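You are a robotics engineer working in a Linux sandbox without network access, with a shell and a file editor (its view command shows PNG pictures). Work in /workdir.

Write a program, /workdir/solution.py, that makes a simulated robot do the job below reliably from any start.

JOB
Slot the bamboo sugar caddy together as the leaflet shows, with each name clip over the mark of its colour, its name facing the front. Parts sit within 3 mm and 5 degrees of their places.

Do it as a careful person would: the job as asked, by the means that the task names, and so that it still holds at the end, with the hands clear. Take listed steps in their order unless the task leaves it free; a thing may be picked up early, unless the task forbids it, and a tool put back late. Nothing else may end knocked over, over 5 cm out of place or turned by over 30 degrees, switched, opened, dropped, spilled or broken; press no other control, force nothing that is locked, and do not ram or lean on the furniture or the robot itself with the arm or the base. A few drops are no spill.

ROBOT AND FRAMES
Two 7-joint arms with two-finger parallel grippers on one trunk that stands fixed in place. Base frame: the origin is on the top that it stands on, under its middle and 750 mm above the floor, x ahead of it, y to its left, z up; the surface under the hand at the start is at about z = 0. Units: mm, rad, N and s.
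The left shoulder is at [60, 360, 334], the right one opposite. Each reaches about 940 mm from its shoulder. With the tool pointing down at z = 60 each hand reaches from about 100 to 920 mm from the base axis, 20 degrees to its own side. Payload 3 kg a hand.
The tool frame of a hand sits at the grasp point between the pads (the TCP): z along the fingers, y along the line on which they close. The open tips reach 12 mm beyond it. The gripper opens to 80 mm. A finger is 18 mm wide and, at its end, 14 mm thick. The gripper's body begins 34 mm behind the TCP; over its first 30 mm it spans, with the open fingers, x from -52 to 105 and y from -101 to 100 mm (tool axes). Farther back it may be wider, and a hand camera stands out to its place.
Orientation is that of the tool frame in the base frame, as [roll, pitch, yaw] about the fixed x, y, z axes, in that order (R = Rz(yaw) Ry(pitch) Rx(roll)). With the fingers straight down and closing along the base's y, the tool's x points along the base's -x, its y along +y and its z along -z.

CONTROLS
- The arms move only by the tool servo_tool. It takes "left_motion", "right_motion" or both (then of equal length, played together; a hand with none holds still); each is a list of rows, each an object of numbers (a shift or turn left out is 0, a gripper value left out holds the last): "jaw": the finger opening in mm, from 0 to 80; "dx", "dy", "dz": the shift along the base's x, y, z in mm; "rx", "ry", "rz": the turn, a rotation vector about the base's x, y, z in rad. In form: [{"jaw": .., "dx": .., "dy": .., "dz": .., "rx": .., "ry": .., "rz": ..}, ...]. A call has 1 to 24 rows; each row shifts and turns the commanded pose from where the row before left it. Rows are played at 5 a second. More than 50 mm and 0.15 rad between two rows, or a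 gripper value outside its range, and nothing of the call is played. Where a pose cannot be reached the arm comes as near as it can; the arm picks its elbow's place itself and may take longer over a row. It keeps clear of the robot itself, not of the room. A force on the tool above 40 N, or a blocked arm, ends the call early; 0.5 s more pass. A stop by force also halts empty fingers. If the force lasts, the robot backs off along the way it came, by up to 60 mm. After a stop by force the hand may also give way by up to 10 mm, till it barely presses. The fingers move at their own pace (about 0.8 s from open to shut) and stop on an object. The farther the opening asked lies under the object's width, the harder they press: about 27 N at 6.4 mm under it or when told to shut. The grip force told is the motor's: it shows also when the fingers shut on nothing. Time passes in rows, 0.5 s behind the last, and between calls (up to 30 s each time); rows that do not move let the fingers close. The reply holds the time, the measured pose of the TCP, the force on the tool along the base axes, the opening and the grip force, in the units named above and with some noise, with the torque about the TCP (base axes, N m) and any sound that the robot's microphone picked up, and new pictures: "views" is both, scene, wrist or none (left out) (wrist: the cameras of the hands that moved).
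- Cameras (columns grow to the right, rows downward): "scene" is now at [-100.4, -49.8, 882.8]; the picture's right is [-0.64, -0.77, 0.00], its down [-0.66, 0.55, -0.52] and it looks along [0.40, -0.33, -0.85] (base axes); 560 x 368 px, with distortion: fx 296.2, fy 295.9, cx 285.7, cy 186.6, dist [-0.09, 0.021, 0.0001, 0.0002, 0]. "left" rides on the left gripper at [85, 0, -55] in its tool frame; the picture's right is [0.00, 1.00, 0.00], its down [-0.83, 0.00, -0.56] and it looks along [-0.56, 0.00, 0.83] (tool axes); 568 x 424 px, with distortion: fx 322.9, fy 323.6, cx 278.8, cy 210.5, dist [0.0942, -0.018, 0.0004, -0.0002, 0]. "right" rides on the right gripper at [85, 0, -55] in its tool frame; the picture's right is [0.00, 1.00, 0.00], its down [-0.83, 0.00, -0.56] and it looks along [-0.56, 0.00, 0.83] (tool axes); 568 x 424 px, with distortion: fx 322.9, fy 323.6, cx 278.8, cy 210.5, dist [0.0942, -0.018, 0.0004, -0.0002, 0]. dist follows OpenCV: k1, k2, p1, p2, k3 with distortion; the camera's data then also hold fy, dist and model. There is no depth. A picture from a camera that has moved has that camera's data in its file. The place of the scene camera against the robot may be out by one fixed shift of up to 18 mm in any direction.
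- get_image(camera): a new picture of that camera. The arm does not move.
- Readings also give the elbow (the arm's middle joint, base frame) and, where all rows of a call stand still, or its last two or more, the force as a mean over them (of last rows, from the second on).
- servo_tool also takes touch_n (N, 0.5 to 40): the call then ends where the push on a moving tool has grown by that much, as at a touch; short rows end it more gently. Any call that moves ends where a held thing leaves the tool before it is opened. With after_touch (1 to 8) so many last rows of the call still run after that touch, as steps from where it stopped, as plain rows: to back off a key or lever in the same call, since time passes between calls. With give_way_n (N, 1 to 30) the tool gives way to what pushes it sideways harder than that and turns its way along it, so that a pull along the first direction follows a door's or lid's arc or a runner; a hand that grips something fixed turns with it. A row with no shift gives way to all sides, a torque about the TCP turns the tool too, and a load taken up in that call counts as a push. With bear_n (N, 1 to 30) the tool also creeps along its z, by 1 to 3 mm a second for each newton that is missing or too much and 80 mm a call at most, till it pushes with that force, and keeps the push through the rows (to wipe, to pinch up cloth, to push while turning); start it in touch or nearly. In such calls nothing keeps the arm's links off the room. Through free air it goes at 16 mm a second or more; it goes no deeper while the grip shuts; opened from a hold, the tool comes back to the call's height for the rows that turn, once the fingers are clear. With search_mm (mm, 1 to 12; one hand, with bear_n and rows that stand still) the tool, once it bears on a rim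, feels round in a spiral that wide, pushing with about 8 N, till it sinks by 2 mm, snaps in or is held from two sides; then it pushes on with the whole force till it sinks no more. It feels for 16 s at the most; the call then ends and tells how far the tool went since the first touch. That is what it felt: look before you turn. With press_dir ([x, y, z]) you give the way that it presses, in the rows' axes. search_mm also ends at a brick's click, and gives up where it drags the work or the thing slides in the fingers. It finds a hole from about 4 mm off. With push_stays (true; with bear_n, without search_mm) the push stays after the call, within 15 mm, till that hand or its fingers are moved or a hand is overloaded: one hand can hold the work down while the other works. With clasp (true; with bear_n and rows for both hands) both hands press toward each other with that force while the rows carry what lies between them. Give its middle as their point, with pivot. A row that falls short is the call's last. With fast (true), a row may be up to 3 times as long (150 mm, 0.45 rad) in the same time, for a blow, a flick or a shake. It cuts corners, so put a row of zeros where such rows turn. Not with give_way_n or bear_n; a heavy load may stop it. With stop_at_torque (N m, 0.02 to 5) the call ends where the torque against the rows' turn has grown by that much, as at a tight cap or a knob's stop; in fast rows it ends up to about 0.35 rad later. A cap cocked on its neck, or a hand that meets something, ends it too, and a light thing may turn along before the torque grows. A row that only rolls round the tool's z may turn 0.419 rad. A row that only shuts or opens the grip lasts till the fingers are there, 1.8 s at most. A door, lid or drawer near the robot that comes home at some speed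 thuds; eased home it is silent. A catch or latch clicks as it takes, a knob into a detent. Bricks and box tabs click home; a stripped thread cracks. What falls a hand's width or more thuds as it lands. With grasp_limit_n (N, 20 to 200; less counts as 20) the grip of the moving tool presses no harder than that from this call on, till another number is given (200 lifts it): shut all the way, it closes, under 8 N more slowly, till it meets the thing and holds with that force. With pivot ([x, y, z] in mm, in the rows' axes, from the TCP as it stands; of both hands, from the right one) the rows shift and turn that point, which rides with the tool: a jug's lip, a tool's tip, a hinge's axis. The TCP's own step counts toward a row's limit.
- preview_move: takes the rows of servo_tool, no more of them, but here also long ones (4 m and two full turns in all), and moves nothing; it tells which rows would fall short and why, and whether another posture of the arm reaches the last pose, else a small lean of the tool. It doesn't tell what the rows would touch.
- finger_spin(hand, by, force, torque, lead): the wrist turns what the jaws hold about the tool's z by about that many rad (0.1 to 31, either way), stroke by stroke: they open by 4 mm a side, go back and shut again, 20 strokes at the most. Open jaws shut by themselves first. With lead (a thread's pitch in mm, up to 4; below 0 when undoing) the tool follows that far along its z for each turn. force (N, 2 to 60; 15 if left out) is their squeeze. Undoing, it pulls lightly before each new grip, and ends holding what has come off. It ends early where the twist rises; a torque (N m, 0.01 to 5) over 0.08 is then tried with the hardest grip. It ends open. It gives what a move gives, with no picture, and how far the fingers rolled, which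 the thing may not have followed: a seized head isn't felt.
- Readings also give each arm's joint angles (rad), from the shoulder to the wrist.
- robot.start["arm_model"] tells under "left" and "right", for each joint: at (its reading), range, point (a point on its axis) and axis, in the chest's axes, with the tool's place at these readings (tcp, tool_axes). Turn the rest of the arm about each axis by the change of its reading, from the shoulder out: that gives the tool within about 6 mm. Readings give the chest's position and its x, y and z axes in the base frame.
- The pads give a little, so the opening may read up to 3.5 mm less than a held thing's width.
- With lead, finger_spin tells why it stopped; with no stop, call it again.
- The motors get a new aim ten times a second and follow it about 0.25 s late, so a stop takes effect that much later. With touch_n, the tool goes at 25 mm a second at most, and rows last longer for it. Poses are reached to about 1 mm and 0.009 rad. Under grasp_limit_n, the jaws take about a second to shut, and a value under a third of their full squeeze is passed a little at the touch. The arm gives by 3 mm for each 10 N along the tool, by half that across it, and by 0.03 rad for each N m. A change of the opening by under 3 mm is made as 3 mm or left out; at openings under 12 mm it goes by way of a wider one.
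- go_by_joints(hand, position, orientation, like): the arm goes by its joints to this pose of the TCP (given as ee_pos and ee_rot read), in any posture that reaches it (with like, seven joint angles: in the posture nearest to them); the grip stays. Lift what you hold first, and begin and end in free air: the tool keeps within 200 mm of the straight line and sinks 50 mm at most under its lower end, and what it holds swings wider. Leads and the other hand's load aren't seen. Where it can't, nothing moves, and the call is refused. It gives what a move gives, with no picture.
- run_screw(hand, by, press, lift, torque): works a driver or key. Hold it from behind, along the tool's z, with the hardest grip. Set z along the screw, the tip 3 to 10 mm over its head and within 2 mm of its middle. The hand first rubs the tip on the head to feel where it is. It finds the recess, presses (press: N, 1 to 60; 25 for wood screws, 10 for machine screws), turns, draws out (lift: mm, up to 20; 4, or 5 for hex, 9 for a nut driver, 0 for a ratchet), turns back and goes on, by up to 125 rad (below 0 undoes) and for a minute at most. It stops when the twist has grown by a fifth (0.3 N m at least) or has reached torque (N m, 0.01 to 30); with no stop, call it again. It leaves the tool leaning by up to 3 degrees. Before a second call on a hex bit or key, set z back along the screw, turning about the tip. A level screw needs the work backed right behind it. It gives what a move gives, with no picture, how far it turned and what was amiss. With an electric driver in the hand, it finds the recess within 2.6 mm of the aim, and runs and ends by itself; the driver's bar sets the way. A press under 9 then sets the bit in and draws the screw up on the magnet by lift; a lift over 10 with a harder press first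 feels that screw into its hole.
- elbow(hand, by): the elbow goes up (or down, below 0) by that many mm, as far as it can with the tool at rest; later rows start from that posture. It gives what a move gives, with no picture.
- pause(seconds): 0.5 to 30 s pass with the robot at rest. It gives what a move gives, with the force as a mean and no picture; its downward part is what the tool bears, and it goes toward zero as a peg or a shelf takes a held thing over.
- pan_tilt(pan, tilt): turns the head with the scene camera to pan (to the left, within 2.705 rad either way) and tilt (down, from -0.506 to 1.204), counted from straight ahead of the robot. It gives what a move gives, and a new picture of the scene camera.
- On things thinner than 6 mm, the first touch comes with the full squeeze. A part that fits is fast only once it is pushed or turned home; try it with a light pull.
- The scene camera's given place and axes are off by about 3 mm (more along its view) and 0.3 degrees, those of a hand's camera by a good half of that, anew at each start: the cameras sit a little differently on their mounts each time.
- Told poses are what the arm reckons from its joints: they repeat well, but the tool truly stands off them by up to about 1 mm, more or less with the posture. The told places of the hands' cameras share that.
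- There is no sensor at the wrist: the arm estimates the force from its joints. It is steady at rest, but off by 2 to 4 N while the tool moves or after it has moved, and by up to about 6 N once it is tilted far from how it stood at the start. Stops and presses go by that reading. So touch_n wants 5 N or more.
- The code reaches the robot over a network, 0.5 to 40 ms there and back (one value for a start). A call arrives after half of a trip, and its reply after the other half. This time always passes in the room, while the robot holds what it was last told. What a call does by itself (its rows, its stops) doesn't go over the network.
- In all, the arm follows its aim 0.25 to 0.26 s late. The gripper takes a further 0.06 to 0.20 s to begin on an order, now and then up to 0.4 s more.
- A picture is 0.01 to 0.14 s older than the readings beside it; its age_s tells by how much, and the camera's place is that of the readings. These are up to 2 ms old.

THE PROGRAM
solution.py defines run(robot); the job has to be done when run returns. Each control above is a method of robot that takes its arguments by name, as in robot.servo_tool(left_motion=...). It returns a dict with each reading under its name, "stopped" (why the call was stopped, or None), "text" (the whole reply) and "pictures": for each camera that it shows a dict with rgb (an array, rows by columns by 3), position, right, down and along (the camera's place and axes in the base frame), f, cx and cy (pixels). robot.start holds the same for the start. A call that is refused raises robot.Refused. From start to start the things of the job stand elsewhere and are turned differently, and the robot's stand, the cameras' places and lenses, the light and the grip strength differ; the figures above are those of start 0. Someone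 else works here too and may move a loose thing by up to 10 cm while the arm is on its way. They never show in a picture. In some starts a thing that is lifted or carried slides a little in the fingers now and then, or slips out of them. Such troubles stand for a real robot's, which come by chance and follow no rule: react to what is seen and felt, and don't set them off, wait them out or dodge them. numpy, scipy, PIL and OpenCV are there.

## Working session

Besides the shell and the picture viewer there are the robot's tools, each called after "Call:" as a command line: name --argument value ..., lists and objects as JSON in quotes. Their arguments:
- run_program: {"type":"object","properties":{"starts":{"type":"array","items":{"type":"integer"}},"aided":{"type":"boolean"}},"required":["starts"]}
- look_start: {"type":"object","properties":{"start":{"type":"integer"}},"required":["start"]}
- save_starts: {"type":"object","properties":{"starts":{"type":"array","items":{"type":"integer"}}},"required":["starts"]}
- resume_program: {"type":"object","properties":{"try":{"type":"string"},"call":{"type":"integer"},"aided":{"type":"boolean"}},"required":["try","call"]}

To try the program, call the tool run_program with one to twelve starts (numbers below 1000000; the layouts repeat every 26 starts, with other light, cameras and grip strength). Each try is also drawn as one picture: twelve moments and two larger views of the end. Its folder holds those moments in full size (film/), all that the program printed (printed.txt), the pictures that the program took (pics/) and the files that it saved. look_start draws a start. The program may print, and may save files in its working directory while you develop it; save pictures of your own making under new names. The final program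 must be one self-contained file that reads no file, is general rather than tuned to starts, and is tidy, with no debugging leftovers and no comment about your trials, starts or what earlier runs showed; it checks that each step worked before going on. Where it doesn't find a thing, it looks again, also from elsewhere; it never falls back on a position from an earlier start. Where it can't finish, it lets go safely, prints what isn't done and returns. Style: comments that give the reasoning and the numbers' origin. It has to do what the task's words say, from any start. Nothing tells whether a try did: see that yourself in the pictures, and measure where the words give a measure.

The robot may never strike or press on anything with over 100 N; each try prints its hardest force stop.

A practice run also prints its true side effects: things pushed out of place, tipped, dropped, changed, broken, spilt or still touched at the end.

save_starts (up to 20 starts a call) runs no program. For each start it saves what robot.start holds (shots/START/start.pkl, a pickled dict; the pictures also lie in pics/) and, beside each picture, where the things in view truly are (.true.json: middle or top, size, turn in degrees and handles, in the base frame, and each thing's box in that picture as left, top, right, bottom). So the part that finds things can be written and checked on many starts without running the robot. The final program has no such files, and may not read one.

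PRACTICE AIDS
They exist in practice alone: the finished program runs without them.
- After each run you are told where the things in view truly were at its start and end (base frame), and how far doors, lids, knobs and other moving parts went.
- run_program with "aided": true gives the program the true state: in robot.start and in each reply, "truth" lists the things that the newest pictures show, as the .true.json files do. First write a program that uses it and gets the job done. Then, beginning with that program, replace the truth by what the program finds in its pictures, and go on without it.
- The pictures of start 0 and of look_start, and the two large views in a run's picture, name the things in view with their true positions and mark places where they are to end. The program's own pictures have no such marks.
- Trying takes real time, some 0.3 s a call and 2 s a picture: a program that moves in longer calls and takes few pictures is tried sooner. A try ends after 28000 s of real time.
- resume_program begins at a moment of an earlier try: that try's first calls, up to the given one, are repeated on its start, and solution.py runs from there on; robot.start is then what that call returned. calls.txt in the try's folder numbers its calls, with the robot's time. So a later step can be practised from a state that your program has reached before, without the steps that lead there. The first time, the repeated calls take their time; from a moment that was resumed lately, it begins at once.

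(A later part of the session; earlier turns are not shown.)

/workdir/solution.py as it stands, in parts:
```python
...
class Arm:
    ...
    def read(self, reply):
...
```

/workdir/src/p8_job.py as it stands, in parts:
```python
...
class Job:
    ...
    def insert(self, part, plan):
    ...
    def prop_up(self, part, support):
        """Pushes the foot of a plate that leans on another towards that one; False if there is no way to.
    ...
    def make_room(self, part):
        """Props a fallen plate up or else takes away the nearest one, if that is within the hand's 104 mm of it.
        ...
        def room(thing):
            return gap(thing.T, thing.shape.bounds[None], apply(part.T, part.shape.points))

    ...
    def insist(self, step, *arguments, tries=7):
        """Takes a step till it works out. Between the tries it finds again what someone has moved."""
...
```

```bash
cd /workdir && sed -n 1,520p src/p8_job.py
```

```text
# ---------------------------------------------------------------- the job

Grip = collections.namedtuple("Grip", "fuss at width")   # `at`: the TCP in the part's frame
Plan = collections.namedtuple("Plan", "cost grip seat short pick place")
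Rescue = collections.namedtuple("Rescue", "cost grip roll opening way pick")   # how a fallen part is taken

EYE = np.array([85.0, 0, -55])    # the hand camera in the tool's axes
EYE_DIP = 55.7                    # with the fingers down it looks down by this many degrees
SPREAD = 10                       # the jaws open this much wider than a part

MEETING = (450, 50, 380)          # where a part goes from hand to hand: over the counter, and high above its things
ASIDE = np.array([0, -300.0, 0])  # how far from there the right hand has room to turn; the left one's place is mirrored
BACK = flat(0, 0, -60)            # where a hand waits before it takes a part from the other, in its own axes
DETOUR = 15                       # the cost of a change of grip, which is one more chance to drop the part

TOLERANCE = 3.0                   # the job allows a part to sit this many mm off its place
SEEN = 0.45                       # of the edge points of a thing that is there, more than this lie on edges
FOUND = 0.55                      # the same for a part that may be anywhere: the best of many poses has more by chance

IN_SLOT = (2, 0.7, 1, 0.01, 0.005, 0.005)      # the play of a part in its holder or seat
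STANDING = (2, 0.7, 0.05, 0.01, 1e-4, 0.005)   # the same, with its height taken as known
IN_JAWS = (0.01, 1.5, 0.01, 1e-4, 1e-4, 0.015)  # how the shutting jaws shift and turn it
IN_HAND = (1.5, 1, 2, 0.003, 0.03, 0.01)        # how it may have slid between the pads
ASKEW = (3, 3, 3, 0.03, 0.03, 0.03)             # how far off it may be after a fall or in a makeshift grip


def tint(rgb):
    """A colour's direction away from grey: the same in light and in shade."""
    c = np.log(rgb) - np.log(rgb).mean()
    return c / (norm(c) + 0.1)


def tool_pose(x, z, turn, lean):
    return flat(x, 0, z, turn) @ pose(R=rot(1, math.radians(lean)) @ DOWN)


def camera_pose(target, distance, bearing, dip, roll=0, up=0):
    """The tool's pose that has the target `up` degrees above the middle of its camera's picture."""
    sight = rot(2, math.radians(bearing)) @ rot(1, math.radians(dip))
    R = sight @ rot(0, math.radians(roll)) @ rot(1, math.radians(up - EYE_DIP)) @ DOWN
    return pose(target - distance * sight[:, 0] - R @ EYE, R)


def face_grips(top, xs, depths, width=PLATE):
    """Grips by the two faces, at xs along the part and with the TCP at the depths under its top.

    Off the middle the part's own weight may turn it between the pads, and a shallow grip forgives
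    less sliding, so both count as fuss. A lean about the closing line helps the arm's reach.
    """
    return [Grip((x / 20) ** 2 + 0.5 * (depths[0] - deep) + (lean / 20) ** 2,
                 tool_pose(side * x, top - deep, turn, lean), width)
            for lean in (0, 8, -8, 16, -16, 24, -24, 32, 40) for x in xs for side in ((1, -1) if x else (1,))
            for deep in depths for turn in (0, 180)]


def end_grips(clear):
    """Grips of a clip by its ends, the tips `clear` mm above the rail; a clip stands only 5 mm above it."""
    return [Grip(15 + (lean / 20) ** 2, tool_pose(0, clear + 2.5 * math.tan(math.radians(abs(lean))), turn, lean)
                 @ flat(0, 0, -TIP), 40.0) for lean in (0, 10, -10, 18, -18, 25, -25) for turn in (90, -90)]


def rim_grips(shape):
    """Makeshift grips of a plate by its faces, from every direction that the plate itself leaves open."""
    (x0, _, z0), (x1, _, z1) = shape.bounds + [[8], [-8]]
    slab, grips = shape.slabs[0], []
    for spot in grid(np.eye(4), np.linspace(x0, x1, 9), [0], np.linspace(z0, z1, int((z1 - z0) / 20) + 3)):
        if slab.hides(np.eye(4), spot + (0, 50, 0), np.array([spot - (0, 50, 0)]))[0]:
            fuss = 10 + (norm(spot - shape.bounds.mean(0)) / 50) ** 2
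            grips += [Grip(fuss + short / 2, tool_pose(*spot[::2], turn, lean) @ flat(0, 0, -short), PLATE)
                      for lean in range(0, 360, 20) for turn in (0, 180) for short in (0, 7)]
    return [grip for grip in grips if gap(grip.at, HOUSING, shape.points) > 8]


def cross_grips(spans, leans=(0, 10, 20, 30), turns=(0, 180)):
    """Makeshift grips of a plate that lies flat, from either face, across the spans (x, z, width).

    The tips reach the plate's middle plane. Leaning, they hold it only with their corners, which let it swing.
    """
    return [Grip(12 + (x / 50) ** 2 + (lean / 15) ** 2 * (1 + abs(x) / 30),
                 pose((x, 0, z), rot(0, side * math.pi / 2)) @ tool_pose(0, 0, turn, way * lean)
                 @ flat(9 * math.tan(math.radians(way * lean)), 0, -TIP), width)
            for x, z, width in spans for lean in leans for way in ((1, -1) if lean else (1,))
            for side in (1, -1) for turn in turns]


def wall_grips(height):
    """Across a wall between its slots or, if the jaws are too narrow for that, with a tip's corner in a slot."""
    if height < 80:
        return cross_grips([(side * x, height / 2, height) for x in (29, 87, 104) for side in (1, -1)])
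    return cross_grips([(0, 0.75 * height, height / 2)], [45])


def fin_grips():
    """Across a fin's middle or low step or, where the hand has room only along the fin, across a tab."""
    return (cross_grips([(0, 37.5, 75), (82, 25, 50)])
            + cross_grips([(x, -11, 30) for x in (-42, 42)], (0, 10), (90, -90)))


class Part(Thing):
    """A part of the kit. It first meets the caddy `entry` above its seat; from `drop` above
    the seat down it is guided so well that it may be let go and slides home by its weight."""

    def __init__(self, name, shape, holder, home, grips, across, entry, drop, seats=()):
        super().__init__(name, shape, holder, home)
        self.holder, self.home = holder, home
        self.grips, self.entry, self.drop, self.seats = grips, entry, drop, seats
        self.makeshifts = across + rim_grips(shape) if across else []
        self.bounds = shape.bounds
        self.rim = grid(np.eye(4), np.linspace(*self.bounds[:, 0], 9), [0], self.bounds[:, 2])
        self.grip = None       # the grip with which it was last taken to be fitted
        self.awkward = False   # whether it is held with a makeshift grip
        self.fallen = None     # where (x, y) it was missed, or last seen after that fall
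        self.views = []        # the pictures in which it was seen there

    def righting(self, grip, roll):
        """The tool's poses for a grip of the leaning part, before and after it is rolled up about its lowest edge."""
        points = apply(self.T, self.shape.points)
        foot, spot = points[points[:, 2].argmin()], (self.T @ grip.at)[:3, 3]
        after = nudge(np.r_[foot, roll * self.T[:3, 0]]) @ pose(-foot) @ self.T @ grip.at
        # Before, the plate passes midway between the tips. That keeps the upper finger off what it leans on.
        spot[:2] += (after[:2, 3] - spot[:2]) * TIP / max(spot[2] - foot[2], TIP)
        return pose(spot, after[:3, :3]), after


class Moved(Trouble):
    """The base, a holder or the rail is not where it was."""

    def __init__(self, stand):
        super().__init__(f"the {stand.name} is not where it was")
        self.stand = stand


class Unreachable(Trouble):
    """No posture of the arm will do."""


class Lost(Exception):
    """A step cannot be done, and trying again would not help."""


class Job:
    def __init__(self, robot):
        self.robot, self.scene = robot, Scene()
        self.arm, self.lookout = Arm(robot, "right"), Arm(robot, "left")
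        self.base = Thing("caddy base", base_shape())
        self.fin_holder = Thing("fin holder", Shape(block(150, 190, 18)))
        self.wall_holder = Thing("wall holder", Shape(block(270, 274, 18)))
        self.rail = Thing("clip rail", Shape(block(270, 40, 7), Slab(box(-135, 135, 7, 40), PLATE)))
        # Homes are the holders' slots, measured like the shapes. A fin first meets the caddy with its tabs,
        # a wall and the sign at the top of the sides there, and a clip with its long leg.
        self.fins = [Part(f"fin {i + 1}", fin_shape(), self.fin_holder, flat(0, y, 18), face_grips(75, [0], [8]),
                          fin_grips(), entry=11, drop=4, seats=[flat(0, place, FLOOR)])
                     for i, (y, place) in enumerate(zip((65, 0, -65), FIN_PLACES[::-1]))]
        self.walls = [Part(f"{name} cross wall", wall_shape(height), self.wall_holder, flat(x, 0, 5, 90),
                           face_grips(height, [0, 29, 43, 72, 87], [8, 3]), wall_grips(height),
                           entry, drop, seats=[flat(place, 0, FLOOR, deg) for deg in (90, -90)])
                      for name, height, entry, drop, x, place in (("high", 100, 135, 40, -115, -82),
                                                                  ("middle", 75, 78, 32, -35, 0),
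                                                                  ("low", 50, 50, 28, 115, 82))]
        self.sign = Part("header sign", sign_shape(), self.wall_holder, flat(45, 0, 5, 90),
                         face_grips(54, [0, 30, 60, 85], [10, 3]),
                         cross_grips([(x, 27, 54) for x in range(-100, 101, 25)]),
                         entry=34, drop=8, seats=[flat(-82, 0, 117, deg) for deg in (90, -90)])
        self.clips = [Part("name clip", clip_shape(), self.rail, flat(x, 0, 40),
                           face_grips(5, [0], [8, 4, 0], 11.5) + end_grips(0.7), [], entry=24, drop=10)
                      for x in (-105, -35, 35, 105)]
        self.parts = [*self.fins, *self.walls, self.sign, *self.clips]
        self.vouched = []     # stands that were thought to have moved in this step, but had not
        self.posted = False   # whether the left camera stands over the work
        self.rear = -140.0    # the elbow keeps ahead of this x: behind the robot are a wall and a window
        self.vantages = itertools.cycle([(0, 0), (50, 70), (-40, -60)])   # a failed survey is redone from elsewhere

    # ------------------------------------------------------------ getting about

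    def obstacles(self, but=None):
        """Points on all that stands on the board: the upper edges, and a curtain down from them."""
        edges = [placed(t.shape.edges, t.T) for t in self.scene.things
                 if t is not but and t.on not in (self.arm.hand, self.lookout.hand)]
        tops = [rows[rows[:, 2:, 2].max(1) > 0.3, 0] for rows in edges]
        if not tops:
            return np.array([[0.0, 0, 0]])
        points = np.concatenate([np.concatenate(tops) - (0, 0, down) for down in range(0, 180, 8)])
        return points[points[:, 2] > 0]

    def load(self, arm=None):
        return next((p for p in self.parts if p.on is (arm or self.arm).hand), None)

    def feel(self):
        """Makes sure that the fingers still have their part, if any, between them."""
        for arm in (self.arm, self.lookout):
            part = self.load(arm)
            if part and arm.width < arm.gripped / 2:
                part.fallen = apply(part.T, part.bounds.mean(0))[:2]
                part.on, part.at, part.sure, part.awkward = part.holder, part.home, False, False
                raise Trouble("it has slipped from the fingers")

    def bulk(self):
        return Bulk(self.arm.width, self.load())

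    def rise(self):
        """Lifts the right hand till it and its load are 25 mm above the highest thing on the board."""
        lack = self.obstacles()[:, 2].max() + 25 - apply(self.arm.aim, self.bulk().points)[:, 2].min()
        through = lack < 3 or self.arm.move(raised(self.arm.aim, lack), step=30)
        self.feel()
        if not through:
            raise Trouble("the hand was stopped on its way up")

    def make_way(self):
        """Moves the left hand up and over to its own side, out of the right arm's way."""
        T, self.posted = self.lookout.aim, False
        if T[1, 3] < 250:
            up = pose((*T[:2, 3], max(T[2, 3], 370)), T[:3, :3])
            self.lookout.move(up, pose((540, 260, 370), T[:3, :3]))
        if self.lookout.hand.T[1, 3] < 150:
            raise Trouble("the left hand cannot make way")

    def travel(self, q):
        self.make_way()
        for stop in route(self.arm.q, q, self.bulk(), self.obstacles()[::3], self.rear):
            self.arm.swing(stop)
        self.arm.rest()

    def look(self, target, distance, dips, bearings, sights=None):
        """A picture of the target from the easiest of the given directions (degrees), earlier ones preferred.

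        Above all, nothing should hide the points `sights`.
        """
        points, options = self.obstacles()[::3], []
        for (i, dip), (j, bearing), back in itertools.product(enumerate(dips), enumerate(bearings), (0, 100)):
            T = camera_pose(target, distance + back, bearing, dip)
            Q = postures(T)
            if len(Q) and self.bulk().gap(T, points) > 35:
                cost = strain(Q, self.rear) + 0.2 * norm(Q - self.arm.q, axis=1)
                hidden = 0 if sights is None else self.scene.hidden(apply(T, EYE), sights)
                options.append((cost.min() + i + 0.3 * j + back / 12 + 100 * hidden, Q[cost.argmin()]))
        if not options:
            raise Unreachable("there is no place to look from")
        self.travel(min(options, key=lambda o: o[0])[1])
        return self.arm.view()

    def look_down(self, x, y):
        return self.look((x, y, 0), 430, (88, 78, 68), (0, 90, -90, 45, -45, 135, -135))

    def look_at_front(self, sights=None):
        bearings = heading(self.base.T) + 180 + np.array([0, 15, -15, 30, -30, 50, -50])
        return self.look(apply(self.base.T, np.array([FRONT, 0, 30])), 275, (54, 61, 68, 75), bearings, sights)

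    def post_lookout(self, T):
        """Brings the left camera to where it sees the caddy and the face of a part at T.

        The hand that holds a plate sees it edge on, and so cannot tell how it has slid between the pads.
        """
        target, busy, options = self.base.T[:3, 3] + (0, 0, 130), skeleton(self.arm.q), []
        for bearing, distance, roll in itertools.product(range(205, 270, 15), (470, 550), (0, 30, 60, 90)):
            Q = postures(MIRROR @ camera_pose(target, distance, bearing, 29, roll, 8) @ MIRROR)
            if len(Q):
                cost = strain(Q, self.rear) + 0.2 * norm(Q - self.lookout.q, axis=1)
                q = Q[cost.argmin()]
                room = norm(skeleton(q)[:, None] * (1, -1, 1) - busy, axis=2).min() - 140
                askew = math.cos(math.radians(bearing - heading(T)))
                if room > 40:
                    options.append((cost.min() + 10 * askew ** 2 + distance / 50 + (max(90 - room, 0) / 15) ** 2, q))
        if options:
            self.lookout.swing(min(options, key=lambda o: o[0])[1])
            self.lookout.rest()
            self.posted = True

    # ------------------------------------------------------------ finding

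    def survey(self):
        """Finds base, holders and rail in the right arm's work area, and trues the camera on them."""
        # Three pictures cover the area. A fourth, from farther out, shows what stands close behind the caddy.
        dx, dy = next(self.vantages)
        views = [self.look_down(x + dx, y + dy) for x, y in ((360, -190), (360, -460), (360, -730), (520, -460))]
        stands = (self.base, self.wall_holder, self.rail, self.fin_holder)   # the dark fins show least, so come last
        self.scene.things, self.arm.camera.at = [], np.eye(4)
        for stand in stands:
            self.scene.things += [stand] + [p for p in self.parts if p.on is stand]
            self.scene.search(views, stand, (380, -460), (250, 500))
        # The walls and the sign share one holder; their heights and lengths tell which stands in which slot.
        plates = [*self.walls, self.sign]
        self.scene.choose(views, plates, itertools.permutations(plate.home for plate in plates))
        for plate in plates:
            plate.home = plate.at
        # The holders stand on a board at the counter's front edge, 580 mm from its back.
        self.rear = (self.fin_holder.T[0, 3] + self.wall_holder.T[0, 3]) / 2 - 555
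        # The close looks come from the other side, so the camera's error shifts things the other way in them.
        first = [stand.at for stand in stands]
        names, front = self.read_names(), self.look_at_front()
        self.follow(self.base, front, trued=False)
        for stand, at in zip(stands, first):
            halfway = at @ nudge(apart(at, stand.at) / 2)
            stand.at = raised(halfway, BOARD - halfway[2, 3])
        free = {**{stand: ON_BOARD for stand in stands}, self.arm.camera: MOUNT}
        self.scene.fit([*views, names, front], free, (8, 6, 4, 3, 2, 2))
        for seen, stand in [([names], self.rail), ([front], self.base), *[(views, stand) for stand in stands]]:
            if self.scene.share(seen, stand) < SEEN:
                raise Trouble(f"the pictures disagree about the {stand.name}")

    def patch(self, view, points):
        """The colours of the points."""
        if view.open_to(points, self.scene.bodies()).mean() < 0.9:
            raise Trouble("a clip or a mark is out of sight")
        return view.sample(view.rgb, view.project(points)[None])[0] + 1

    def read_names(self):
        """Reads each clip's colour, and turns its frame so that the lettered face is at -y."""
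        side = -1 if apply(inv(self.rail.T), self.base.T[:3, 3])[1] > 0 else 1
        bearing = heading(self.rail.T) - 90 * side
        view = self.look(apply(self.rail.T, np.array([0, 0, 35])), 270, (50, 58), bearing + np.array([0, 20, -20]))
        self.follow(self.rail, view, trued=False)
        for clip in self.clips:
            x = clip.at[0, 3]
            face = self.patch(view, grid(self.rail.T @ flat(x, 0, 40), range(-16, 17), [6 * side], range(-13, 1)))
            clip.colour = np.median(self.patch(view, grid(clip.T, range(-14, 15, 2), (-2, 0, 2), [5.2])), 0)
            # White letters make a part of the face much paler than the rest of it.
            pale = face.min(1) / face.max(1)
            lettered = np.percentile(pale, 92) - np.percentile(pale, 25) > 0.1
            clip.at = clip.home = flat(x, 0, 40, 0 if lettered == (side < 0) else 180)
        return view

    def read_marks(self):
        """Gives each clip its seat: over the mark whose colour is most like its own."""
        def spots():
            return [grid(self.base.T, [FRONT + 0.5], range(y - 9, y + 10, 2), (6.5, 8, 9.5)) for y in BAYS]

        view = self.look_at_front(np.concatenate(spots()))
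        self.follow(self.base, view)
        marks = [np.median(self.patch(view, points), 0) for points in spots()]
        unlike = np.array([[norm(tint(c.colour) - tint(m)) for m in marks] for c in self.clips])
        order = min(itertools.permutations(range(4)), key=lambda o: unlike[range(4), o].sum())
        for clip, i in zip(self.clips, order):
            clip.seats = [flat(82, BAYS[i], FLOOR + 50, 90)]

    def follow(self, stand, view, trued=True):
        """Brings the place of the base, a holder or the rail up to date; raises Moved if it has left it."""
        if self.scene.support([view], self.scene.riders(stand))[1] < 60:
            return   # too few of its edge points are in sight to tell anything
        # Till the camera is trued, its error may show a thing some 15 mm off from one side to the other.
        before, spans, slack = (stand.at, NUDGED, 6) if trued else (stand.at, (17, 17, 7, 0, 0, 0), 22)
        self.scene.snap([view], stand, spans)
        self.scene.fit([view], {stand: NEARBY})
        if norm(apart(before, stand.at)[:2]) > slack or self.scene.agreement([view], stand) < 0.35:
            stand.at = before
            if stand not in self.vouched:
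                raise Moved(stand)

    def refind(self, stand):
        """Looks for a stand within 160 mm of its last place, from above and then from either side."""
        before, views = stand.at, []
        for aside in (0, 120, -120):
            views.append(self.look_down(before[0, 3], before[1, 3] + aside))
            self.scene.search(views, stand, before[:2, 3], (160, 160))
            if norm(apart(before, stand.at) / (4, 4, 4, 1, 1, 0.03)) < 1:
                # It has not moved: the picture that said so was too dark, and will be so again on the next try.
                return self.vouched.append(stand)
            if self.scene.share(views, stand) > SEEN:
                return
            stand.at = before
        raise Trouble(f"the {stand.name} is not to be found")

    def spot(self, part, views):
        """Measures a part that has dropped to the pose it is given, or has stuck up to 30 mm above that."""
        at = part.at
        share = self.scene.track(views, part, IN_SLOT, (0, 10, 20, 30))
        part.sure = share > SEEN
        if part not in self.clips and self.off(part) < TOLERANCE:
            part.at = at   # its slots place a plate better than the pictures do
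        return share

    def seek(self, part):
        """Looks whether a part is in its seat or in its holder; if need be, once more from higher up.

        From high up a plate is edge on and much like the one under it, so the first picture goes on counting.
        """
        views = {self.base: [], part.holder: []}
        for dips in ((55, 65, 75), (80, 88)):
            finds = []
            for stand, at in ((self.base, part.seats[0]), (part.holder, part.home)):
                part.on, part.at, part.sure = stand, at, False
                view = self.look(part.T[:3, 3], 330, dips, heading(part.T) + np.array([90, -90, 60, -60, 120, -120]))
                self.follow(stand, view)
                views[stand].append(view)
                if stand is self.rail:   # a clip may stand anywhere on it that the others leave free
                    ways = [way for way in np.arange(-120, 121, 2) - at[0, 3]
                            if all(abs(way - other) > 38 for other in self.neighbours(part))]
                    self.scene.choose(views[stand], [part], [[flat(way, 0) @ at] for way in ways])
                finds.append((self.spot(part, views[stand]), stand, part.at))
                part.sure = False
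            # An empty seat has edges much like the part's, so the better of the two matches counts.
            share, part.on, part.at = max(finds, key=lambda find: find[0])
            part.sure = share > FOUND
            if part.sure:
                break
        # A part that has fallen onto its holder may stand beside its slot, and still match it in good part.
        if not part.sure or (part.fallen is not None and self.off(part) >= TOLERANCE):
            self.hunt(part)

    def hunt(self, part):
        """Looks from all round for a part that has fallen: where it was last, then by its holder and the caddy."""
        self.arm.grip(80)   # shut fingers stand in the middle of the picture
        finds = []
        for middle in [m for m in (part.fallen, part.holder.T[:2, 3], self.base.T[:2, 3]) if m is not None]:
            part.on, part.at, views = part.holder, part.home, []
            for bearing in range(0, 360, 90):
                with contextlib.suppress(Unreachable):
                    views.append(self.look((*middle, 30), 280 + part.bounds[1, 0], (65, 73),
                                           bearing + np.array([0, 25, -25])))
            part.hand_over(None)
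            self.scene.hunt(views, part, middle, 130 + part.bounds[1, 0])
            share = self.scene.share(views, part)
            if share > FOUND:   # the finds are ranked by merit, since a mostly hidden pose easily has a high share
                finds.append((self.scene.merit(views, [part]), part.at, views))
            if share > FOUND + 0.1:   # so clear a match is not bettered elsewhere
                break
        if not finds:
            part.on, part.at = part.holder, part.home
            raise Lost(f"the {part.name} is nowhere to be seen")
        _, part.at, part.views = max(finds, key=lambda find: find[0])
        part.sure, part.fallen = True, apply(part.T, part.bounds.mean(0))[:2]
        part.hand_over(self.base)   # it may have fallen right into its seat
        if self.off(part) >= TOLERANCE:
            part.hand_over(None)

    def neighbours(self, clip):
        """How far along the rail the other clips stand from this one."""
        return [c.at[0, 3] - clip.at[0, 3] for c in self.clips if c.on is self.rail and c is not clip]

    def off(self, part):
        """By how many mm the part's corners at most stand off their places in the caddy.

        Slots and sides leave a plate less play along itself than a picture can tell, so that counts for clips only.
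        """
        if part.on is not self.base or not part.sure:
            return math.inf
        rim, counts = part.rim, (part in self.clips, 1, 1)
        return min(norm((apply(inv(seat) @ part.at, rim) - rim) * counts, axis=1).max() for seat in part.seats)

    # ------------------------------------------------------------ planning a part's way

    def landing(self, part, T, grip, points, drop=0):
        """Cost, top posture and release height for the hand that holds the part at T."""
        tool = T @ grip.at
        # The part travels 25 mm above the highest thing on the board.
        rise = points[:, 2].max() + 25 - T[2, 3] - part.bounds[0, 2]
        cost, q = column(tool, (0, 0, rise), self.rear, apply(inv(grip.at), part.rim))
        best = (math.inf, 0)
        if cost < 40:
            near = points[(norm(points[:, :2] - tool[:2, 3], axis=1) < 200) & (points[:, 2] > tool[2, 3] - 45)]
            near = np.concatenate([near, points[:1]])
            for short in range(0, drop + 1, 2):
                body, tips = (gap(raised(tool, short), b, near) for b in (HOUSING, finger_boxes(grip.width + SPREAD)))
                if body > 2.5 and tips > 0.4:
                    best = min(best, ((max(6 - body, 0) / 2) ** 2 + max(2.5 - tips, 0) ** 2 + short / 25, short))
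                if body > 6 and tips > 2.5:
                    break
        return cost + best[0], q, best[1]

    def plan(self, part, home=None):
        """The grip and the seat with which the part is taken and put in with the least strain.

        With `home`, it goes to that pose in its holder instead. Where there is no way, the grip is None.
        """
        stand, seats, drop = (self.base, part.seats, part.drop) if home is None else (part.holder, [home], 0)
        points, held = self.obstacles(but=part), part is self.load()
        best = Plan(40, *[None] * 5)
        for grip in [Grip(0, inv(part.at), self.arm.width)] if held else sorted(part.grips, key=lambda g: g.fuss):
            if grip.fuss >= best.cost or (not held and gap(grip.at, HOUSING, part.shape.points) < 6):
                continue
            cost, pick, _ = (0, self.arm.q, 0) if held else self.landing(part, part.T, grip, points)
            for seat in seats:
                if grip.fuss + cost < best.cost:
                    more, place, short = self.landing(part, stand.T @ seat, grip, points, drop)
                    if more < math.inf:
                        total = grip.fuss + cost + more + 0.1 * norm(place - pick)
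                        best = min(best, Plan(total, grip, seat, short, pick, place), key=lambda p: p.cost)
        return best

    # ------------------------------------------------------------ handling a part

    def straddle(self, part, grip, q):
        """Brings the open fingers down on either side of a standing part, from the posture q above it."""
        arm = self.arm
        self.travel(q)
        self.follow(part.on, arm.view())
        if not arm.move(raised(part.T @ grip.at, 45), jaw=grip.width + SPREAD):
            raise Trouble("the hand was stopped above it")
        view = arm.view()
        self.follow(part.on, view)
        # Edge on, a plate's height shows only in its width, and the dark slot under it adds to that.
        self.scene.fit([view], {part: STANDING}, (6, 4))
        part.sure = self.scene.track([view], part, STANDING, (0,), spans=(4, 0, 0, 0, 0, 0)) > SEEN
        if not part.sure:
            raise Trouble("it does not stand where it did")
        arm.move(part.T @ grip.at, step=5, touch_n=7)
        if (arm.hand.T - part.T @ grip.at)[2, 3] > 2:
            raise Trouble("the fingers met something")

    def rearrange(self, clip):
        """Makes a clip easier to fit: pushes it to an end of the rail, turns it round on it, or both.

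        With the caddy close to the rail, the hand has room across the rail only beyond the caddy's corner,
        and only leaning away from it. That lean may be just the wrong one for the clip's seat.
        """
        here, others, about, offers = clip.at, self.neighbours(clip), flat(0, 0, 0, 180), []
        for way in (0, -115 - here[0, 3], 115 - here[0, 3]):
            if way == 0 or not any(min(way, 0) - 45 < other < max(way, 0) + 45 for other in others):
                clip.at, toll = flat(way, 0) @ here, 3 if way else 0
                offers.append((toll + self.plan(clip).cost, way, False))
                toll += 3 + self.plan(clip, clip.at @ about).cost
                clip.at = clip.at @ about
                offers.append((toll + self.plan(clip).cost, way, True))
        clip.at = here
        _, way, turn = min(offers)
        if way:
            self.shunt(clip, way)
        if turn and (plan := self.plan(clip, clip.at @ about)).grip:
            self.pick(clip, plan)
```

```bash
cd /workdir && sed -n 520,978p src/p8_job.py
```

```text
            self.pick(clip, plan)
            clip.home = plan.seat
            self.put_back(clip)

    def shunt(self, clip, way):
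        """Pushes a clip that many mm along the rail."""
        arm, points, pushes = self.arm, self.obstacles(but=clip), []
        for grip in end_grips(1.8):   # a tip that rubs on the rail would drag it along
            stops = [self.landing(clip, self.rail.T @ flat(x, 0) @ clip.at, grip, points)
                     for x in np.linspace(0, way, 5)]
            pushes.append((grip.fuss + max(stop[0] for stop in stops), grip, stops[0][1]))
        cost, grip, q = min(pushes, key=lambda p: p[0])
        if cost == math.inf:
            return
        self.straddle(clip, grip, q)
        # One open finger does the pushing, once it has closed the gap of half the spread.
        along, play, begin = self.rail.T[:3, 0] * np.sign(way), SPREAD / 2, arm.hand.T[:3, 3]
        arm.move(pose(along * (abs(way) + play)) @ arm.aim, step=5, touch_n=7)
        gone = max((arm.hand.T[:3, 3] - begin) @ along - play, 0)
        clip.at = clip.home = flat(gone * np.sign(way), 0) @ clip.at
        arm.move(pose(-play * along) @ arm.aim)
        self.rise()

    def pick(self, part, plan):
        """Grips a part and lifts it. If it slides on the way out of its slot, it is set back and let go."""
        arm = self.arm
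        self.straddle(part, plan.grip, plan.pick)
        part.grip = plan.grip
        arm.grip(0)
        stood, low, width = (part.on, part.at), arm.aim, arm.width
        if abs(width - plan.grip.width) < 2.5:
            part.hand_over(arm.hand)
            self.scene.fit([arm.view()], {part: IN_JAWS}, (14, 9, 6, 4, 3))
            # The opening is steady to 0.1 mm, and pads that hold only by their ends give more than that.
            if arm.move(raised(low, 28), step=7) and arm.width > width - 0.15:
                return self.rise()
            if arm.width > 2:
                arm.move(low, step=4, touch_n=6)
                if (arm.hand.T - low)[2, 3] < 3:   # had it slid, it would have touched down sooner
                    return self.rise()
        arm.grip(plan.grip.width + SPREAD)
        part.on, part.at = stood
        raise Trouble("it slips from the fingers")

    def side_views(self):
        """The left camera's picture, trued on the caddy, so that what it shows is measured against that."""
        if not self.posted:
            return []
        view, caddy = self.lookout.view(self.arm), self.scene.riders(self.base)
        self.scene.snap([view], self.lookout.camera, (0, 0, 0, 0.012, 0.012, 0), caddy)
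        self.scene.fit([view], {self.lookout.camera: MOUNT}, things=caddy)
        return [view]

    def gauge(self, part):
        """Measures how the held part hangs over the caddy."""
        self.feel()
        own = self.arm.view()
        self.follow(self.base, own)
        self.scene.fit([own], {part: IN_JAWS}, (9, 6, 4))
        self.scene.track([own, *self.side_views()], part, IN_HAND, (0, -10, -20))

    def sink(self, part, T, step=2.5):
        """Lowers the held part to the pose T, and returns by how much it falls short.

        A brush with a bevel ends a move too, so it goes on for as long as it gets deeper by more than
        the arm gives.
        """
        while True:
            before = part.T[2, 3]
            through = self.arm.move(T @ inv(part.at), step=step, touch_n=15)
            self.feel()
            height = part.T[2, 3]
            if through or height - T[2, 3] < 2.5 or before - height < 2.5:
                return height - T[2, 3]

    def enter(self, part, plan, aside):
        """Feeds the held part into its slots, `aside` off its middle; False if it has caught."""
        arm = self.arm

        def above(height, along=0.0, slant=0.0):
            return self.base.T @ plan.seat @ pose((along + aside, 0, height), rot(1, slant))

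        # A wall has about a millimetre of play between the sides. If an end lands on one, the wall turns
        # between the pads and wedges. So it goes in on a slant, one end 8 mm ahead of the other, each
        # kept 1.2 mm towards the middle as it passes the side's top.
        shy, slant = (1.2, 0.035) if part in self.walls else (0, 0)
        # The high wall stands in line with the sign's slots, so its ends meet the sides at their roots.
        gate = SIGN_ROOT - FLOOR if part is self.walls[0] else part.entry
        if not arm.move(above(part.entry + 10, -shy, slant) @ inv(part.at), step=25):
            raise Trouble("it was stopped above the caddy")
        self.gauge(part)
        arm.move(above(part.entry + 7, -shy, slant) @ inv(part.at), step=5)
        for height, along, tilt in ((-1, -shy, slant), (-1, shy, slant), (-6, shy, 0), (-8, 0, 0)):
            if self.sink(part, above(gate + height, along, tilt)) > 3:
                return False
        if part not in self.clips:
            before = part.at
            self.scene.track(self.side_views(), part, IN_HAND, (0,))
            if abs(apart(before, part.at)[4]) * part.bounds[1, 0] > 3:
                return False
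            part.at = before
        # If the hand has room to go all the way, it aims 2 mm past the seat; the arm's give takes that up with 7 N.
        depth = plan.short or -2
        return depth + self.sink(part, above(depth), step=4) < part.drop + 3

    def insert(self, part, plan):
        arm = self.arm
        self.travel(plan.place)
        self.post_lookout(self.base.T @ plan.seat)
        self.gauge(part)
        for aside in (0, 0, 1, -1):
            if self.enter(part, plan, aside):
                return self.release(part, self.base, plan.seat)
            arm.move(raised(arm.aim, (self.base.T @ plan.seat)[2, 3] + part.entry + 20 - part.T[2, 3]), step=8)
            self.gauge(part)
        raise Trouble("it does not go in")

    def release(self, part, stand, at):
        self.arm.grip(self.arm.width + SPREAD)
        part.on, part.at = stand, at
        self.arm.move(raised(self.arm.aim, 40), step=15)

    def check(self, part):
        """Looks whether a part that was let go has slid home."""
        own, part.sure = self.arm.view(), False
        self.follow(self.base, own)
        self.spot(part, [own, *self.side_views()])
        self.rise()
        if self.off(part) >= TOLERANCE:
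            part.sure = False   # so it gets a second look, from elsewhere, before it is taken out again
            raise Trouble("it is not seen to slide home")

    def put_back(self, part):
        """Sets the held part into its holder, unless it has slipped from the fingers meanwhile."""
        if part is not self.load():
            return
        plan = self.plan(part, part.home)
        if not plan.grip:
            raise Trouble("there is no way back to its holder")
        self.travel(plan.place)
        self.follow(part.holder, self.arm.view())
        self.arm.move(raised(part.holder.T @ part.home, 45) @ inv(part.at), step=25)
        view = self.arm.view()
        self.follow(part.holder, view)
        self.scene.track([view], part, IN_HAND, (0, -10))
        if self.sink(part, part.holder.T @ part.home, step=4) > 6:
            raise Trouble("it does not go back into its holder")
        self.release(part, part.holder, part.home)
        self.rise()

    def let_go(self):
        """Frees the hands after a step has failed: a part goes back, or else is set down where it hangs."""
        part = self.load()
        if part and not part.awkward:
            with contextlib.suppress(Lost):
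                self.insist(self.put_back, part, tries=3)
        for arm in (self.arm, self.lookout):
            if part := self.load(arm):
                arm.move(raised(arm.aim, -part.T[2, 3] - 100), step=5, touch_n=7)
                arm.grip(arm.width + SPREAD)
                part.hand_over(None)
                arm.move(raised(arm.aim @ BACK, 60), step=15)

    # ------------------------------------------------------------ a part that has fallen

    @staticmethod
    def go_betweens(part, grip):
        """The left hand's grips that leave room for the right one, both with that grip and with the one for fitting."""
        hand, grips = Bulk(PLATE + SPREAD), [g for g in part.makeshifts if g.width == PLATE]
        for right in (grip, part.grip):
            points = apply(right.at, Bulk(right.width + SPREAD).points)
            # The hands point 70 degrees apart or more, so that each arm can come from its own side.
            grips = [g for g in grips if g.at[:3, 2] @ right.at[:3, 2] < 0.35 and hand.gap(g.at, points) > 6]
        return grips

    def surroundings(self, part):
        """Points on the things near a fallen part, points that fill the holders, and a height that clears them all."""
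        others = self.obstacles(but=part)
        solid = [apply(stand.T, filled(stand.shape.bounds[None])) for stand in (self.fin_holder, self.wall_holder)]
        near = [points[norm(points[:, :2] - part.fallen, axis=1) < 350] for points in (others, np.concatenate(solid))]
        return *near, self.obstacles()[:, 2].max() + 25

    def onward(self, part, grip):
        """The cost of taking a part with one of its usual grips to its seat or else, as a detour, to its holder."""
        points = self.obstacles(but=part)
        costs = [self.landing(part, self.base.T @ seat, grip, points, part.drop)[0] for seat in part.seats]
        return min(*costs, DETOUR + self.landing(part, part.holder.T @ part.home, grip, points)[0])

    def plan_fetch(self, part):
        """The easiest way to take a fallen part; where there is none, its grip is None."""
        (others, solid, top), own = self.surroundings(part), apply(part.T, part.shape.points)
        floor, best = own[:, 2].min(), Rescue(40 + DETOUR, *[None] * 5)
        # A plate that leans by up to 45 degrees may also be taken between level jaws, which first push it upright.
        lean = math.atan(-part.T[2, 1] / part.T[2, 2])
        for roll, grip in itertools.product((0, lean), sorted(part.grips + part.makeshifts, key=lambda g: g.fuss)):
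            usual = any(grip is g for g in part.grips)
            fuss = grip.fuss + 10 * abs(roll) + (0 if usual else DETOUR)
            if fuss >= best.cost or (roll and (grip.width > PLATE or abs(roll) > math.pi / 4)):
                continue
            (tool, upright), opening = part.righting(grip, roll), grip.width + SPREAD + 2 * TIP * abs(math.tan(roll))
            if tool[2, 2] > -0.2 or gap(tool, HOUSING, own) < 6:
                continue
            # The fingers slide along the faces that they are to grip, as straight from above as these allow.
            way = np.array([0, 0, 1]) - tool[2, 1] * tool[:3, 1] - 0.2 * tool[:3, 2]
            way /= norm(way)
            above, hand = pose(45 * way) @ tool, Bulk(min(opening, 80))
            body, tips = (apply(tool, points)[:, 2].min() for points in (filled(HOUSING), hand.points))
            if body < BOARD + 4 or tips < floor - 1 or gap(tool, HOUSING, np.concatenate([others, solid])) < 4:
                continue
            # The shut fingers would meet whatever else stands between the open ones.
            room = min(hand.gap(tool, others), hand.gap(upright, others), Bulk(grip.width).gap(tool, others))
            if room < 0.5 or hand.gap(above, np.concatenate([others, own])) < 3 or (roll and hand.gap(tool, own) < 1):
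                continue
            load = apply(inv(grip.at), part.rim)
            (down, q), (up, _) = (column(T, (0, 0, top - floor), self.rear, load) for T in (above, upright))
            cost = fuss + max(down, up) + max(2.5 - room, 0)
            if cost < min(best.cost, fuss + 15) and (usual or self.go_betweens(part, grip)):
                cost += self.onward(part, grip) if usual else 0
                best = min(best, Rescue(cost, grip, roll, opening, way, q), key=lambda r: r.cost)
        return best

    def prop_up(self, part, support):
        """Pushes the foot of a plate that leans on another towards that one; False if there is no way to.

        At 35 degrees from upright the plate stands well clear of the support's top, and does not yet tip over it.
        The left hand pushes, for behind the holder the right one is too close to its own shoulder.
        """
        foot, head = sorted(apply(part.T, part.rim.reshape(-1, 2, 3).mean(0)), key=lambda point: point[2])
        ahead = flat(*foot, math.degrees(math.atan2(head[1] - foot[1], head[0] - foot[0])))
        reach, _, height = apply(inv(ahead) @ support.T, support.bounds[1] * (0, 0, 1))
        way = reach - height * math.tan(math.radians(35))
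        if head[2] - foot[2] < 25 or way < 5 or abs(support.T[:3, 1] @ ahead[:3, 0]) < 0.9:
            return False
        # The open fingers push with their sides, just above the foot. The hand leans away from the rising plate.
        tool = flat(0, 0, 2) @ pose(R=rot(1, -0.2)) @ flat(-9, 0, TIP) @ pose(R=DOWN)
        first, last = (ahead @ flat(x, 0) @ tool for x in (-8, way))
        arm, hand, others = self.lookout, Bulk(50), self.obstacles(but=part)
        cost, q = column(MIRROR @ first @ MIRROR, (0, 0, 280), self.rear, hand.load)
        if cost > 15 or min(hand.gap(T, others[others[:, 2] > foot[2] + 5]) for T in (first, last)) < 4:
            return False
        self.look_down(520, -600)   # takes the right arm out of the way
        arm.swing(q)
        if arm.move(raised(first, 30), jaw=50):
            arm.move(first, last, step=4, touch_n=7)
        arm.move(raised(first, 30), step=10)
        arm.move(raised(first, 280), jaw=80)
        return True

    def make_room(self, part):
        """Props a fallen plate up or else takes away the nearest one, if that is within the hand's 104 mm of it.

        A fin goes to its seat, for the fins' order is free. Any other is stood on the fin holder, empty by then.
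        """
        def room(thing):
            return gap(thing.T, thing.shape.bounds[None], apply(part.T, part.shape.points))

        mates = [p for p in self.parts if p.on is part.holder and p not in self.clips and room(p) < 104]
        other = min(mates, key=room, default=None)
        if other in self.fins and room(self.base) > 0:
            return self.insist(self.fit_in, other)
        if other and other.on is self.wall_holder:
            if room(other) < 6 and self.prop_up(part, other):
                return
            # The holder's top has room for three plates, 60 mm apart.
            home = flat(60 - 60 * sum(p.on is self.fin_holder for p in self.parts), 0, 18, 90)
            plan = self.plan(other, inv(self.wall_holder.T) @ self.fin_holder.T @ home)
            if plan.grip:
                self.pick(other, plan)
                other.holder, other.home = self.fin_holder, home
                return self.insist(self.put_back, other)
        raise Lost(f"the hand cannot get at the {part.name} where it has fallen")

    def fetch(self, part):
        """Picks up a part from where it has fallen."""
        arm, (_, grip, roll, opening, way, q), part.sure = self.arm, self.plan_fetch(part), False
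        if not grip:
            self.make_room(part)
            raise Trouble("it lay where the hand had no room")
        self.travel(q)
        if arm.move(pose(45 * way) @ part.righting(grip, roll)[0], step=25, jaw=opening):
            self.scene.fit([*part.views, arm.view()], {part: ASKEW}, (7, 5, 3, 2))
            tool, upright = part.righting(grip, roll)
            arm.move(pose(20 * way) @ tool, tool, step=5, touch_n=7)
            if (arm.hand.T - tool)[:3, 3] @ way < 2:
                if grip.width > 20:   # across the part, the tips go on down to what it lies on
                    arm.move(pose(-5 * way) @ tool, step=1.5, touch_n=5)
                elif roll:
                    arm.move(upright, step=4, touch_n=5)
                arm.grip(0)
                if abs(arm.width - grip.width) < 2.5:
                    part.at = upright @ inv(grip.at)
                    part.hand_over(arm.hand)
                    part.sure, part.fallen, part.awkward = True, None, all(grip is not g for g in part.grips)
                    arm.move(raised(arm.aim, 28), step=7)
                    return self.rise()
                arm.grip(opening)
            arm.move(pose(45 * way) @ arm.aim, step=10)
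        for grips in (part.grips, part.makeshifts):
            grips[:] = [g._replace(fuss=g.fuss + 5) if g is grip else g for g in grips]
        raise Trouble("the fingers get no hold of it")

    def plan_meeting(self, part, giver, taker, grips):
        """The part's pose at the meeting, the taker's grip, and the posture aside from which either arm comes."""
        def way_in(arm, tool):
            # Each hand points toward the other's side, so that the arms keep to their own, and stays high up.
            T = arm.mirror @ tool @ arm.mirror
            if T[1, 2] < 0.25 or apply(tool, Bulk(80).points)[:, 2].min() < 220:
                return math.inf, None
            return column(T, ASIDE, self.rear, apply(arm.mirror @ inv(tool) @ at, part.rim))

        def parts_freely(leaving, tool, staying, other):
            """Whether the hand at `tool`, opened, can back off and move aside from the other one and the part."""
            points = np.concatenate([apply(other, Bulk(staying).points), apply(at, part.shape.points)])
            hand, aside = Bulk(80 if leaving > 20 else 30), np.sign(-tool[1, 2]) * np.array([0, 1, 0])
            return all(hand.gap(pose(s * aside) @ tool @ BACK, points) > 15 for s in range(0, 400, 25))

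        hold, meetings, options = inv(part.at), [], []
        for R in Rotation.random(400, 0).as_matrix():
            at = pose(MEETING - R @ part.bounds.mean(0), R)
            meetings.append((*way_in(giver, at @ hold), at))
        for cost, q, at in sorted(meetings, key=lambda m: m[0])[:60]:
            for grip in sorted(grips, key=lambda g: g.fuss)[:30]:
                more, q_taker = way_in(taker, at @ grip.at @ BACK)
                options.append((grip.fuss + cost + more, cost + more, at, grip, q, q_taker))
        for _, cost, at, grip, q, q_taker in sorted(options, key=lambda o: o[0]):
            if (cost < 20 and parts_freely(grip.width, at @ grip.at, giver.width, at @ hold)
                    and parts_freely(giver.width, at @ hold, grip.width, at @ grip.at)):
                return at, grip, {giver: q, taker: q_taker}
        raise Lost(f"the hands cannot pass the {part.name} between them")

    def pass_on(self, part, giver, taker, grips):
        """Passes a part from one hand to the other. Each turns on its own side and then comes straight across."""
        at, grip, aside = self.plan_meeting(part, giver, taker, grips)
        self.travel(aside[self.arm])
        self.lookout.swing(aside[self.lookout])
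        try:
            giver.move(at @ inv(part.at))
            taker.move(at @ grip.at @ BACK, jaw=grip.width + 2 * SPREAD)
            self.feel()
            self.scene.fit([taker.view(giver)], {part: IN_JAWS}, (14, 9, 6, 4, 3))
            tool = part.T @ grip.at
            taker.move(tool @ flat(0, 0, -35), tool, step=5, touch_n=7)
            if norm(apart(tool, taker.hand.T)[:3]) < 3:
                taker.grip(0)
                if abs(taker.width - grip.width) < 2.5:
                    part.on, part.at = taker.hand, inv(grip.at)
            empty = giver if part.on is taker.hand else taker
            empty.grip(empty.width + 2 * SPREAD)
            empty.move(empty.aim @ BACK, step=10)
        finally:
            for arm in (giver, taker):
                arm.move(pose(apply(arm.mirror, ASIDE)) @ arm.aim)
        self.feel()
        if part.on is not taker.hand:
            raise Trouble("the other hand gets no hold of it")

    def regrip(self, part):
        """Trades a makeshift grip for the one that suits the part's seat, by way of the left hand."""
        if part is self.load():
            self.pass_on(part, self.arm, self.lookout, self.go_betweens(part, Grip(0, inv(part.at), self.arm.width)))
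        self.pass_on(part, self.lookout, self.arm, [part.grip])
        part.awkward = False

    # ------------------------------------------------------------ the whole job

    def insist(self, step, *arguments, tries=7):
        """Takes a step till it works out. Between the tries it finds again what someone has moved."""
        trouble, self.vouched = None, []
        for _ in range(tries):
            try:
                if trouble:
                    self.rise()
                if isinstance(trouble, Moved):
                    self.refind(trouble.stand)
                return step(*arguments)
            except Trouble as new:
                trouble = new
                subject = next((a.name for a in arguments if isinstance(a, Part)), "pictures")
                print(f"Trouble with the {subject}: {trouble}")
        raise Lost(trouble)

    def fit_in(self, part, within=TOLERANCE):
        """Brings a part into its seat, from wherever it is, unless it is within so many mm of it."""
        if not part.sure:
            (self.seek if part.on else self.hunt)(part)
        if self.off(part) < within:
            return
        if part.on is None:
            self.fetch(part)
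        if part is self.load() and not (self.plan(part).grip or self.plan(part, part.home).grip):
            part.awkward = True
        if part.awkward:
            self.regrip(part)
        if part is self.load() and not self.plan(part).grip:
            self.put_back(part)
        plan = self.plan(part)
        if part.on is self.rail and plan.cost > 8:
            self.rearrange(part)
            plan = self.plan(part)
        if not plan.grip:
            raise Lost("the hand cannot reach it or its place")
        if part is not self.load():
            try:
                self.pick(part, plan)
            except Moved:
                raise
            except Trouble:
                # It may now sit askew on an end of its slot, so it is measured anew, and other grips get a chance.
                part.sure = False
                part.grips = [g._replace(fuss=g.fuss + 2) if g is plan.grip else g for g in part.grips]
                raise
        self.insert(part, plan)
        self.check(part)

    def inspect(self, clips):
        """Measures the clips from the front, where a shift along the wall shows best."""
        view = self.look_at_front()
        self.follow(self.base, view)
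        for clip in clips:
            clip.sure = self.scene.track([view], clip, IN_SLOT, (0,)) > SEEN

    def attempt(self, part, within=TOLERANCE):
        """Fits a part that others need not wait for. If that cannot be done, it frees the hands and says so."""
        try:
            self.insist(self.fit_in, part, within)
        except Lost as reason:
            print(f"The {part.name} is left out for now: {reason}")
            self.let_go()
            self.rise()
            return False
        return True

    def work(self):
        self.insist(self.survey)
        # The leaflet's order. Each plate slots over those before it, so the job ends with one that fails.
        for part in [*self.fins, *self.walls, self.sign]:
            self.insist(self.fit_in, part)
        self.insist(self.read_marks)
        # The caddy's high back is what stands in the hand's way, so the clip farthest from it goes first.
        back = apply(self.base.T, np.array([-FRONT, 0, 0]))
        clips = sorted(self.clips, key=lambda c: -norm(c.T[:3, 3] - back))
        # Nothing stops a clip along its wall, so one that is seen to be 2 mm off is set again.
        for _ in range(3):
            clips = [clip for clip in clips if self.attempt(clip, 2)]
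            self.insist(self.inspect, clips)
            if all(self.off(clip) < 2 for clip in clips):
                return


def run(robot):
    job = Job(robot)
    try:
        job.work()
    except (Trouble, Lost, robot.Refused) as reason:
        print(f"The job is broken off: {reason}")
        job.let_go()
        job.arm.move(raised(job.arm.aim, 50))
    undone = [part.name for part in job.parts if job.off(part) >= TOLERANCE]
    print(f"Not in place: {', '.join(undone)}." if undone else "All parts were seen in their places.")
```

View /workdir/pics/m.png

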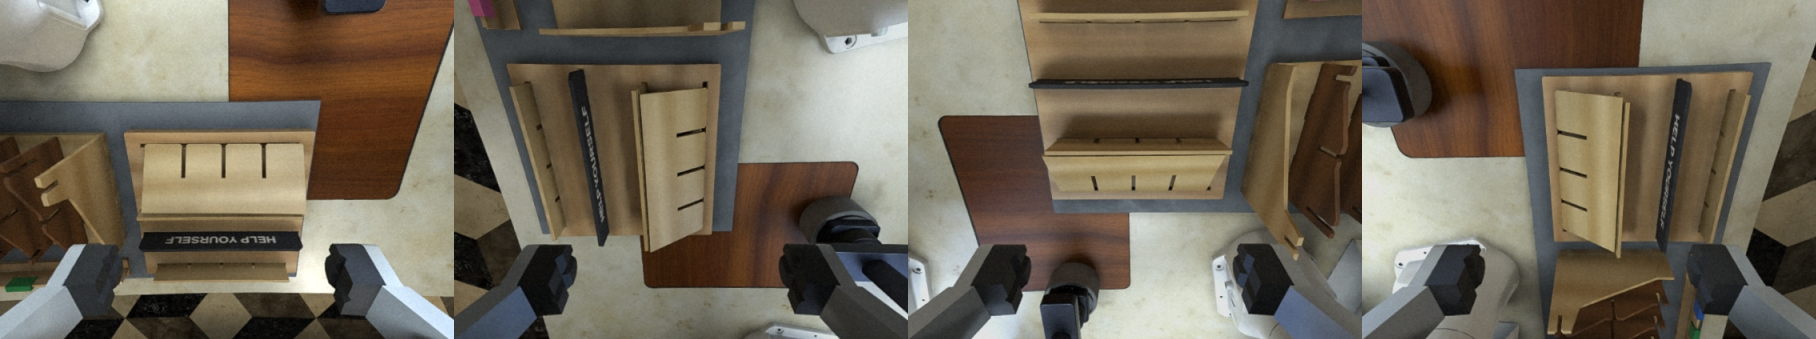

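```bash
cd /workdir && cp -r src src_wip6 && cat /tmp/ed.py && python3 - <<'E'
import sys; sys.path.insert(0,'/tmp')
s=open('src/p8_job.py').read()
a=s.index("    def prop_up(self"); b=s.index("    def make_room(self")
s=s[:a]+s[b:]
s=s.replace('''        """Props a fallen plate up or else takes away the nearest one, if that is within the hand's 104 mm of it.
''','''        """Takes away the plate that stands nearest to a fallen one, if that is within the hand's 104 mm of it.
''')
s=s.replace('''            if room(other) < 6 and self.prop_up(part, other):
                return
''','')
s=s.replace("def insist(self, step, *arguments, tries=7):","def insist(self, step, *arguments, tries=8):")
open('src/p8_job.py','w').write(s)
E
python3 build.py && awk 'length>120' solution.py; wc -l solution.py; grep -n "prop_up\|drops\|devhook" solution.py; python3 -m pyflakes solution.py 2>&1 | head; sed -n 1,30p solution.py; sed -n '/def make_room/,/def fetch/p' solution.py; grep -n "def put_back" -A18 solution.py | head -30
```

```text
import re
def sub(path, old, new, n=1):
    s = open(path).read(); assert s.count(old) == n, (s.count(old), old); open(path, 'w').write(s.replace(old, new))
def between(path, a, b, new):
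    s = open(path).read(); i = s.index(a); k = s.index(b, i) if b else len(s); open(path, 'w').write(s[:i] + new + s[k:])
1869 solution.py
python3.13: No module named pyflakes
"""Slots the bamboo sugar caddy together in the leaflet's order: the three fins, the high, the middle
and the low cross wall, the header sign, and the four name clips, each over the mark of its colour.

Every thing is known as a rigid shape. It is found, and followed from then on, by laying that shape's
edges on the edges in the hand cameras' pictures. The right arm does the work; the left one lends its
camera, which shows from the side how a part hangs in the right hand. Each part is measured before it
is gripped, after it is lifted, over its slots and after it is let go, and a step that fails is redone.
A part that slips out of the fingers is looked for and picked up as it lies; if that grip does not suit
its seat, the left hand holds it while the right one takes it anew.

Lengths are in mm, and a pose is a 4 x 4 matrix.
"""

import collections
import contextlib
import itertools
import math

import cv2
import numpy as np
from numpy.linalg import inv, norm
from scipy.spatial.transform import Rotation


# ---------------------------------------------------------------- poses

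def rot(axis, angle):
    """Rotation matrix (or a stack of them) about axis 0, 1 or 2."""
    angle = np.asarray(angle, float)
    i, j = (axis + 1) % 3, (axis + 2) % 3
    def make_room(self, part):
        """Takes away the plate that stands nearest to a fallen one, if that is within the hand's 104 mm of it.

        A fin goes to its seat, for the fins' order is free. Any other is stood on the fin holder, empty by then.
        """
        def room(thing):
            return gap(thing.T, thing.shape.bounds[None], apply(part.T, part.shape.points))

        mates = [p for p in self.parts if p.on is part.holder and p not in self.clips and room(p) < 104]
        other = min(mates, key=room, default=None)
        if other in self.fins and room(self.base) > 0:
            return self.insist(self.fit_in, other)
        if other and other.on is self.wall_holder:
            # The holder's top has room for three plates, 60 mm apart.
            home = flat(60 - 60 * sum(p.on is self.fin_holder for p in self.parts), 0, 18, 90)
            plan = self.plan(other, inv(self.wall_holder.T) @ self.fin_holder.T @ home)
            if plan.grip:
                self.pick(other, plan)
                other.holder, other.home = self.fin_holder, home
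                return self.insist(self.put_back, other)
        raise Lost(f"the hand cannot get at the {part.name} where it has fallen")

    def fetch(self, part):
1572:    def put_back(self, part):
1573-        """Sets the held part into its holder, unless it has slipped from the fingers meanwhile."""
1574-        if part is not self.load():
1575-            return
1576-        plan = self.plan(part, part.home)
1577-        if not plan.grip:
1578-            raise Trouble("there is no way back to its holder")
1579-        self.travel(plan.place)
1580-        self.follow(part.holder, self.arm.view())
1581-        self.arm.move(raised(part.holder.T @ part.home, 45) @ inv(part.at), step=25)
1582-        view = self.arm.view()
1583-        self.follow(part.holder, view)
1584-        self.scene.track([view], part, IN_HAND, (0, -10))
1585-        if self.sink(part, part.holder.T @ part.home, step=4) > 6:
1586-            raise Trouble("it does not go back into its holder")
1587-        self.release(part, part.holder, part.home)
1588-        self.rise()
1589-
1590-    def let_go(self):
```

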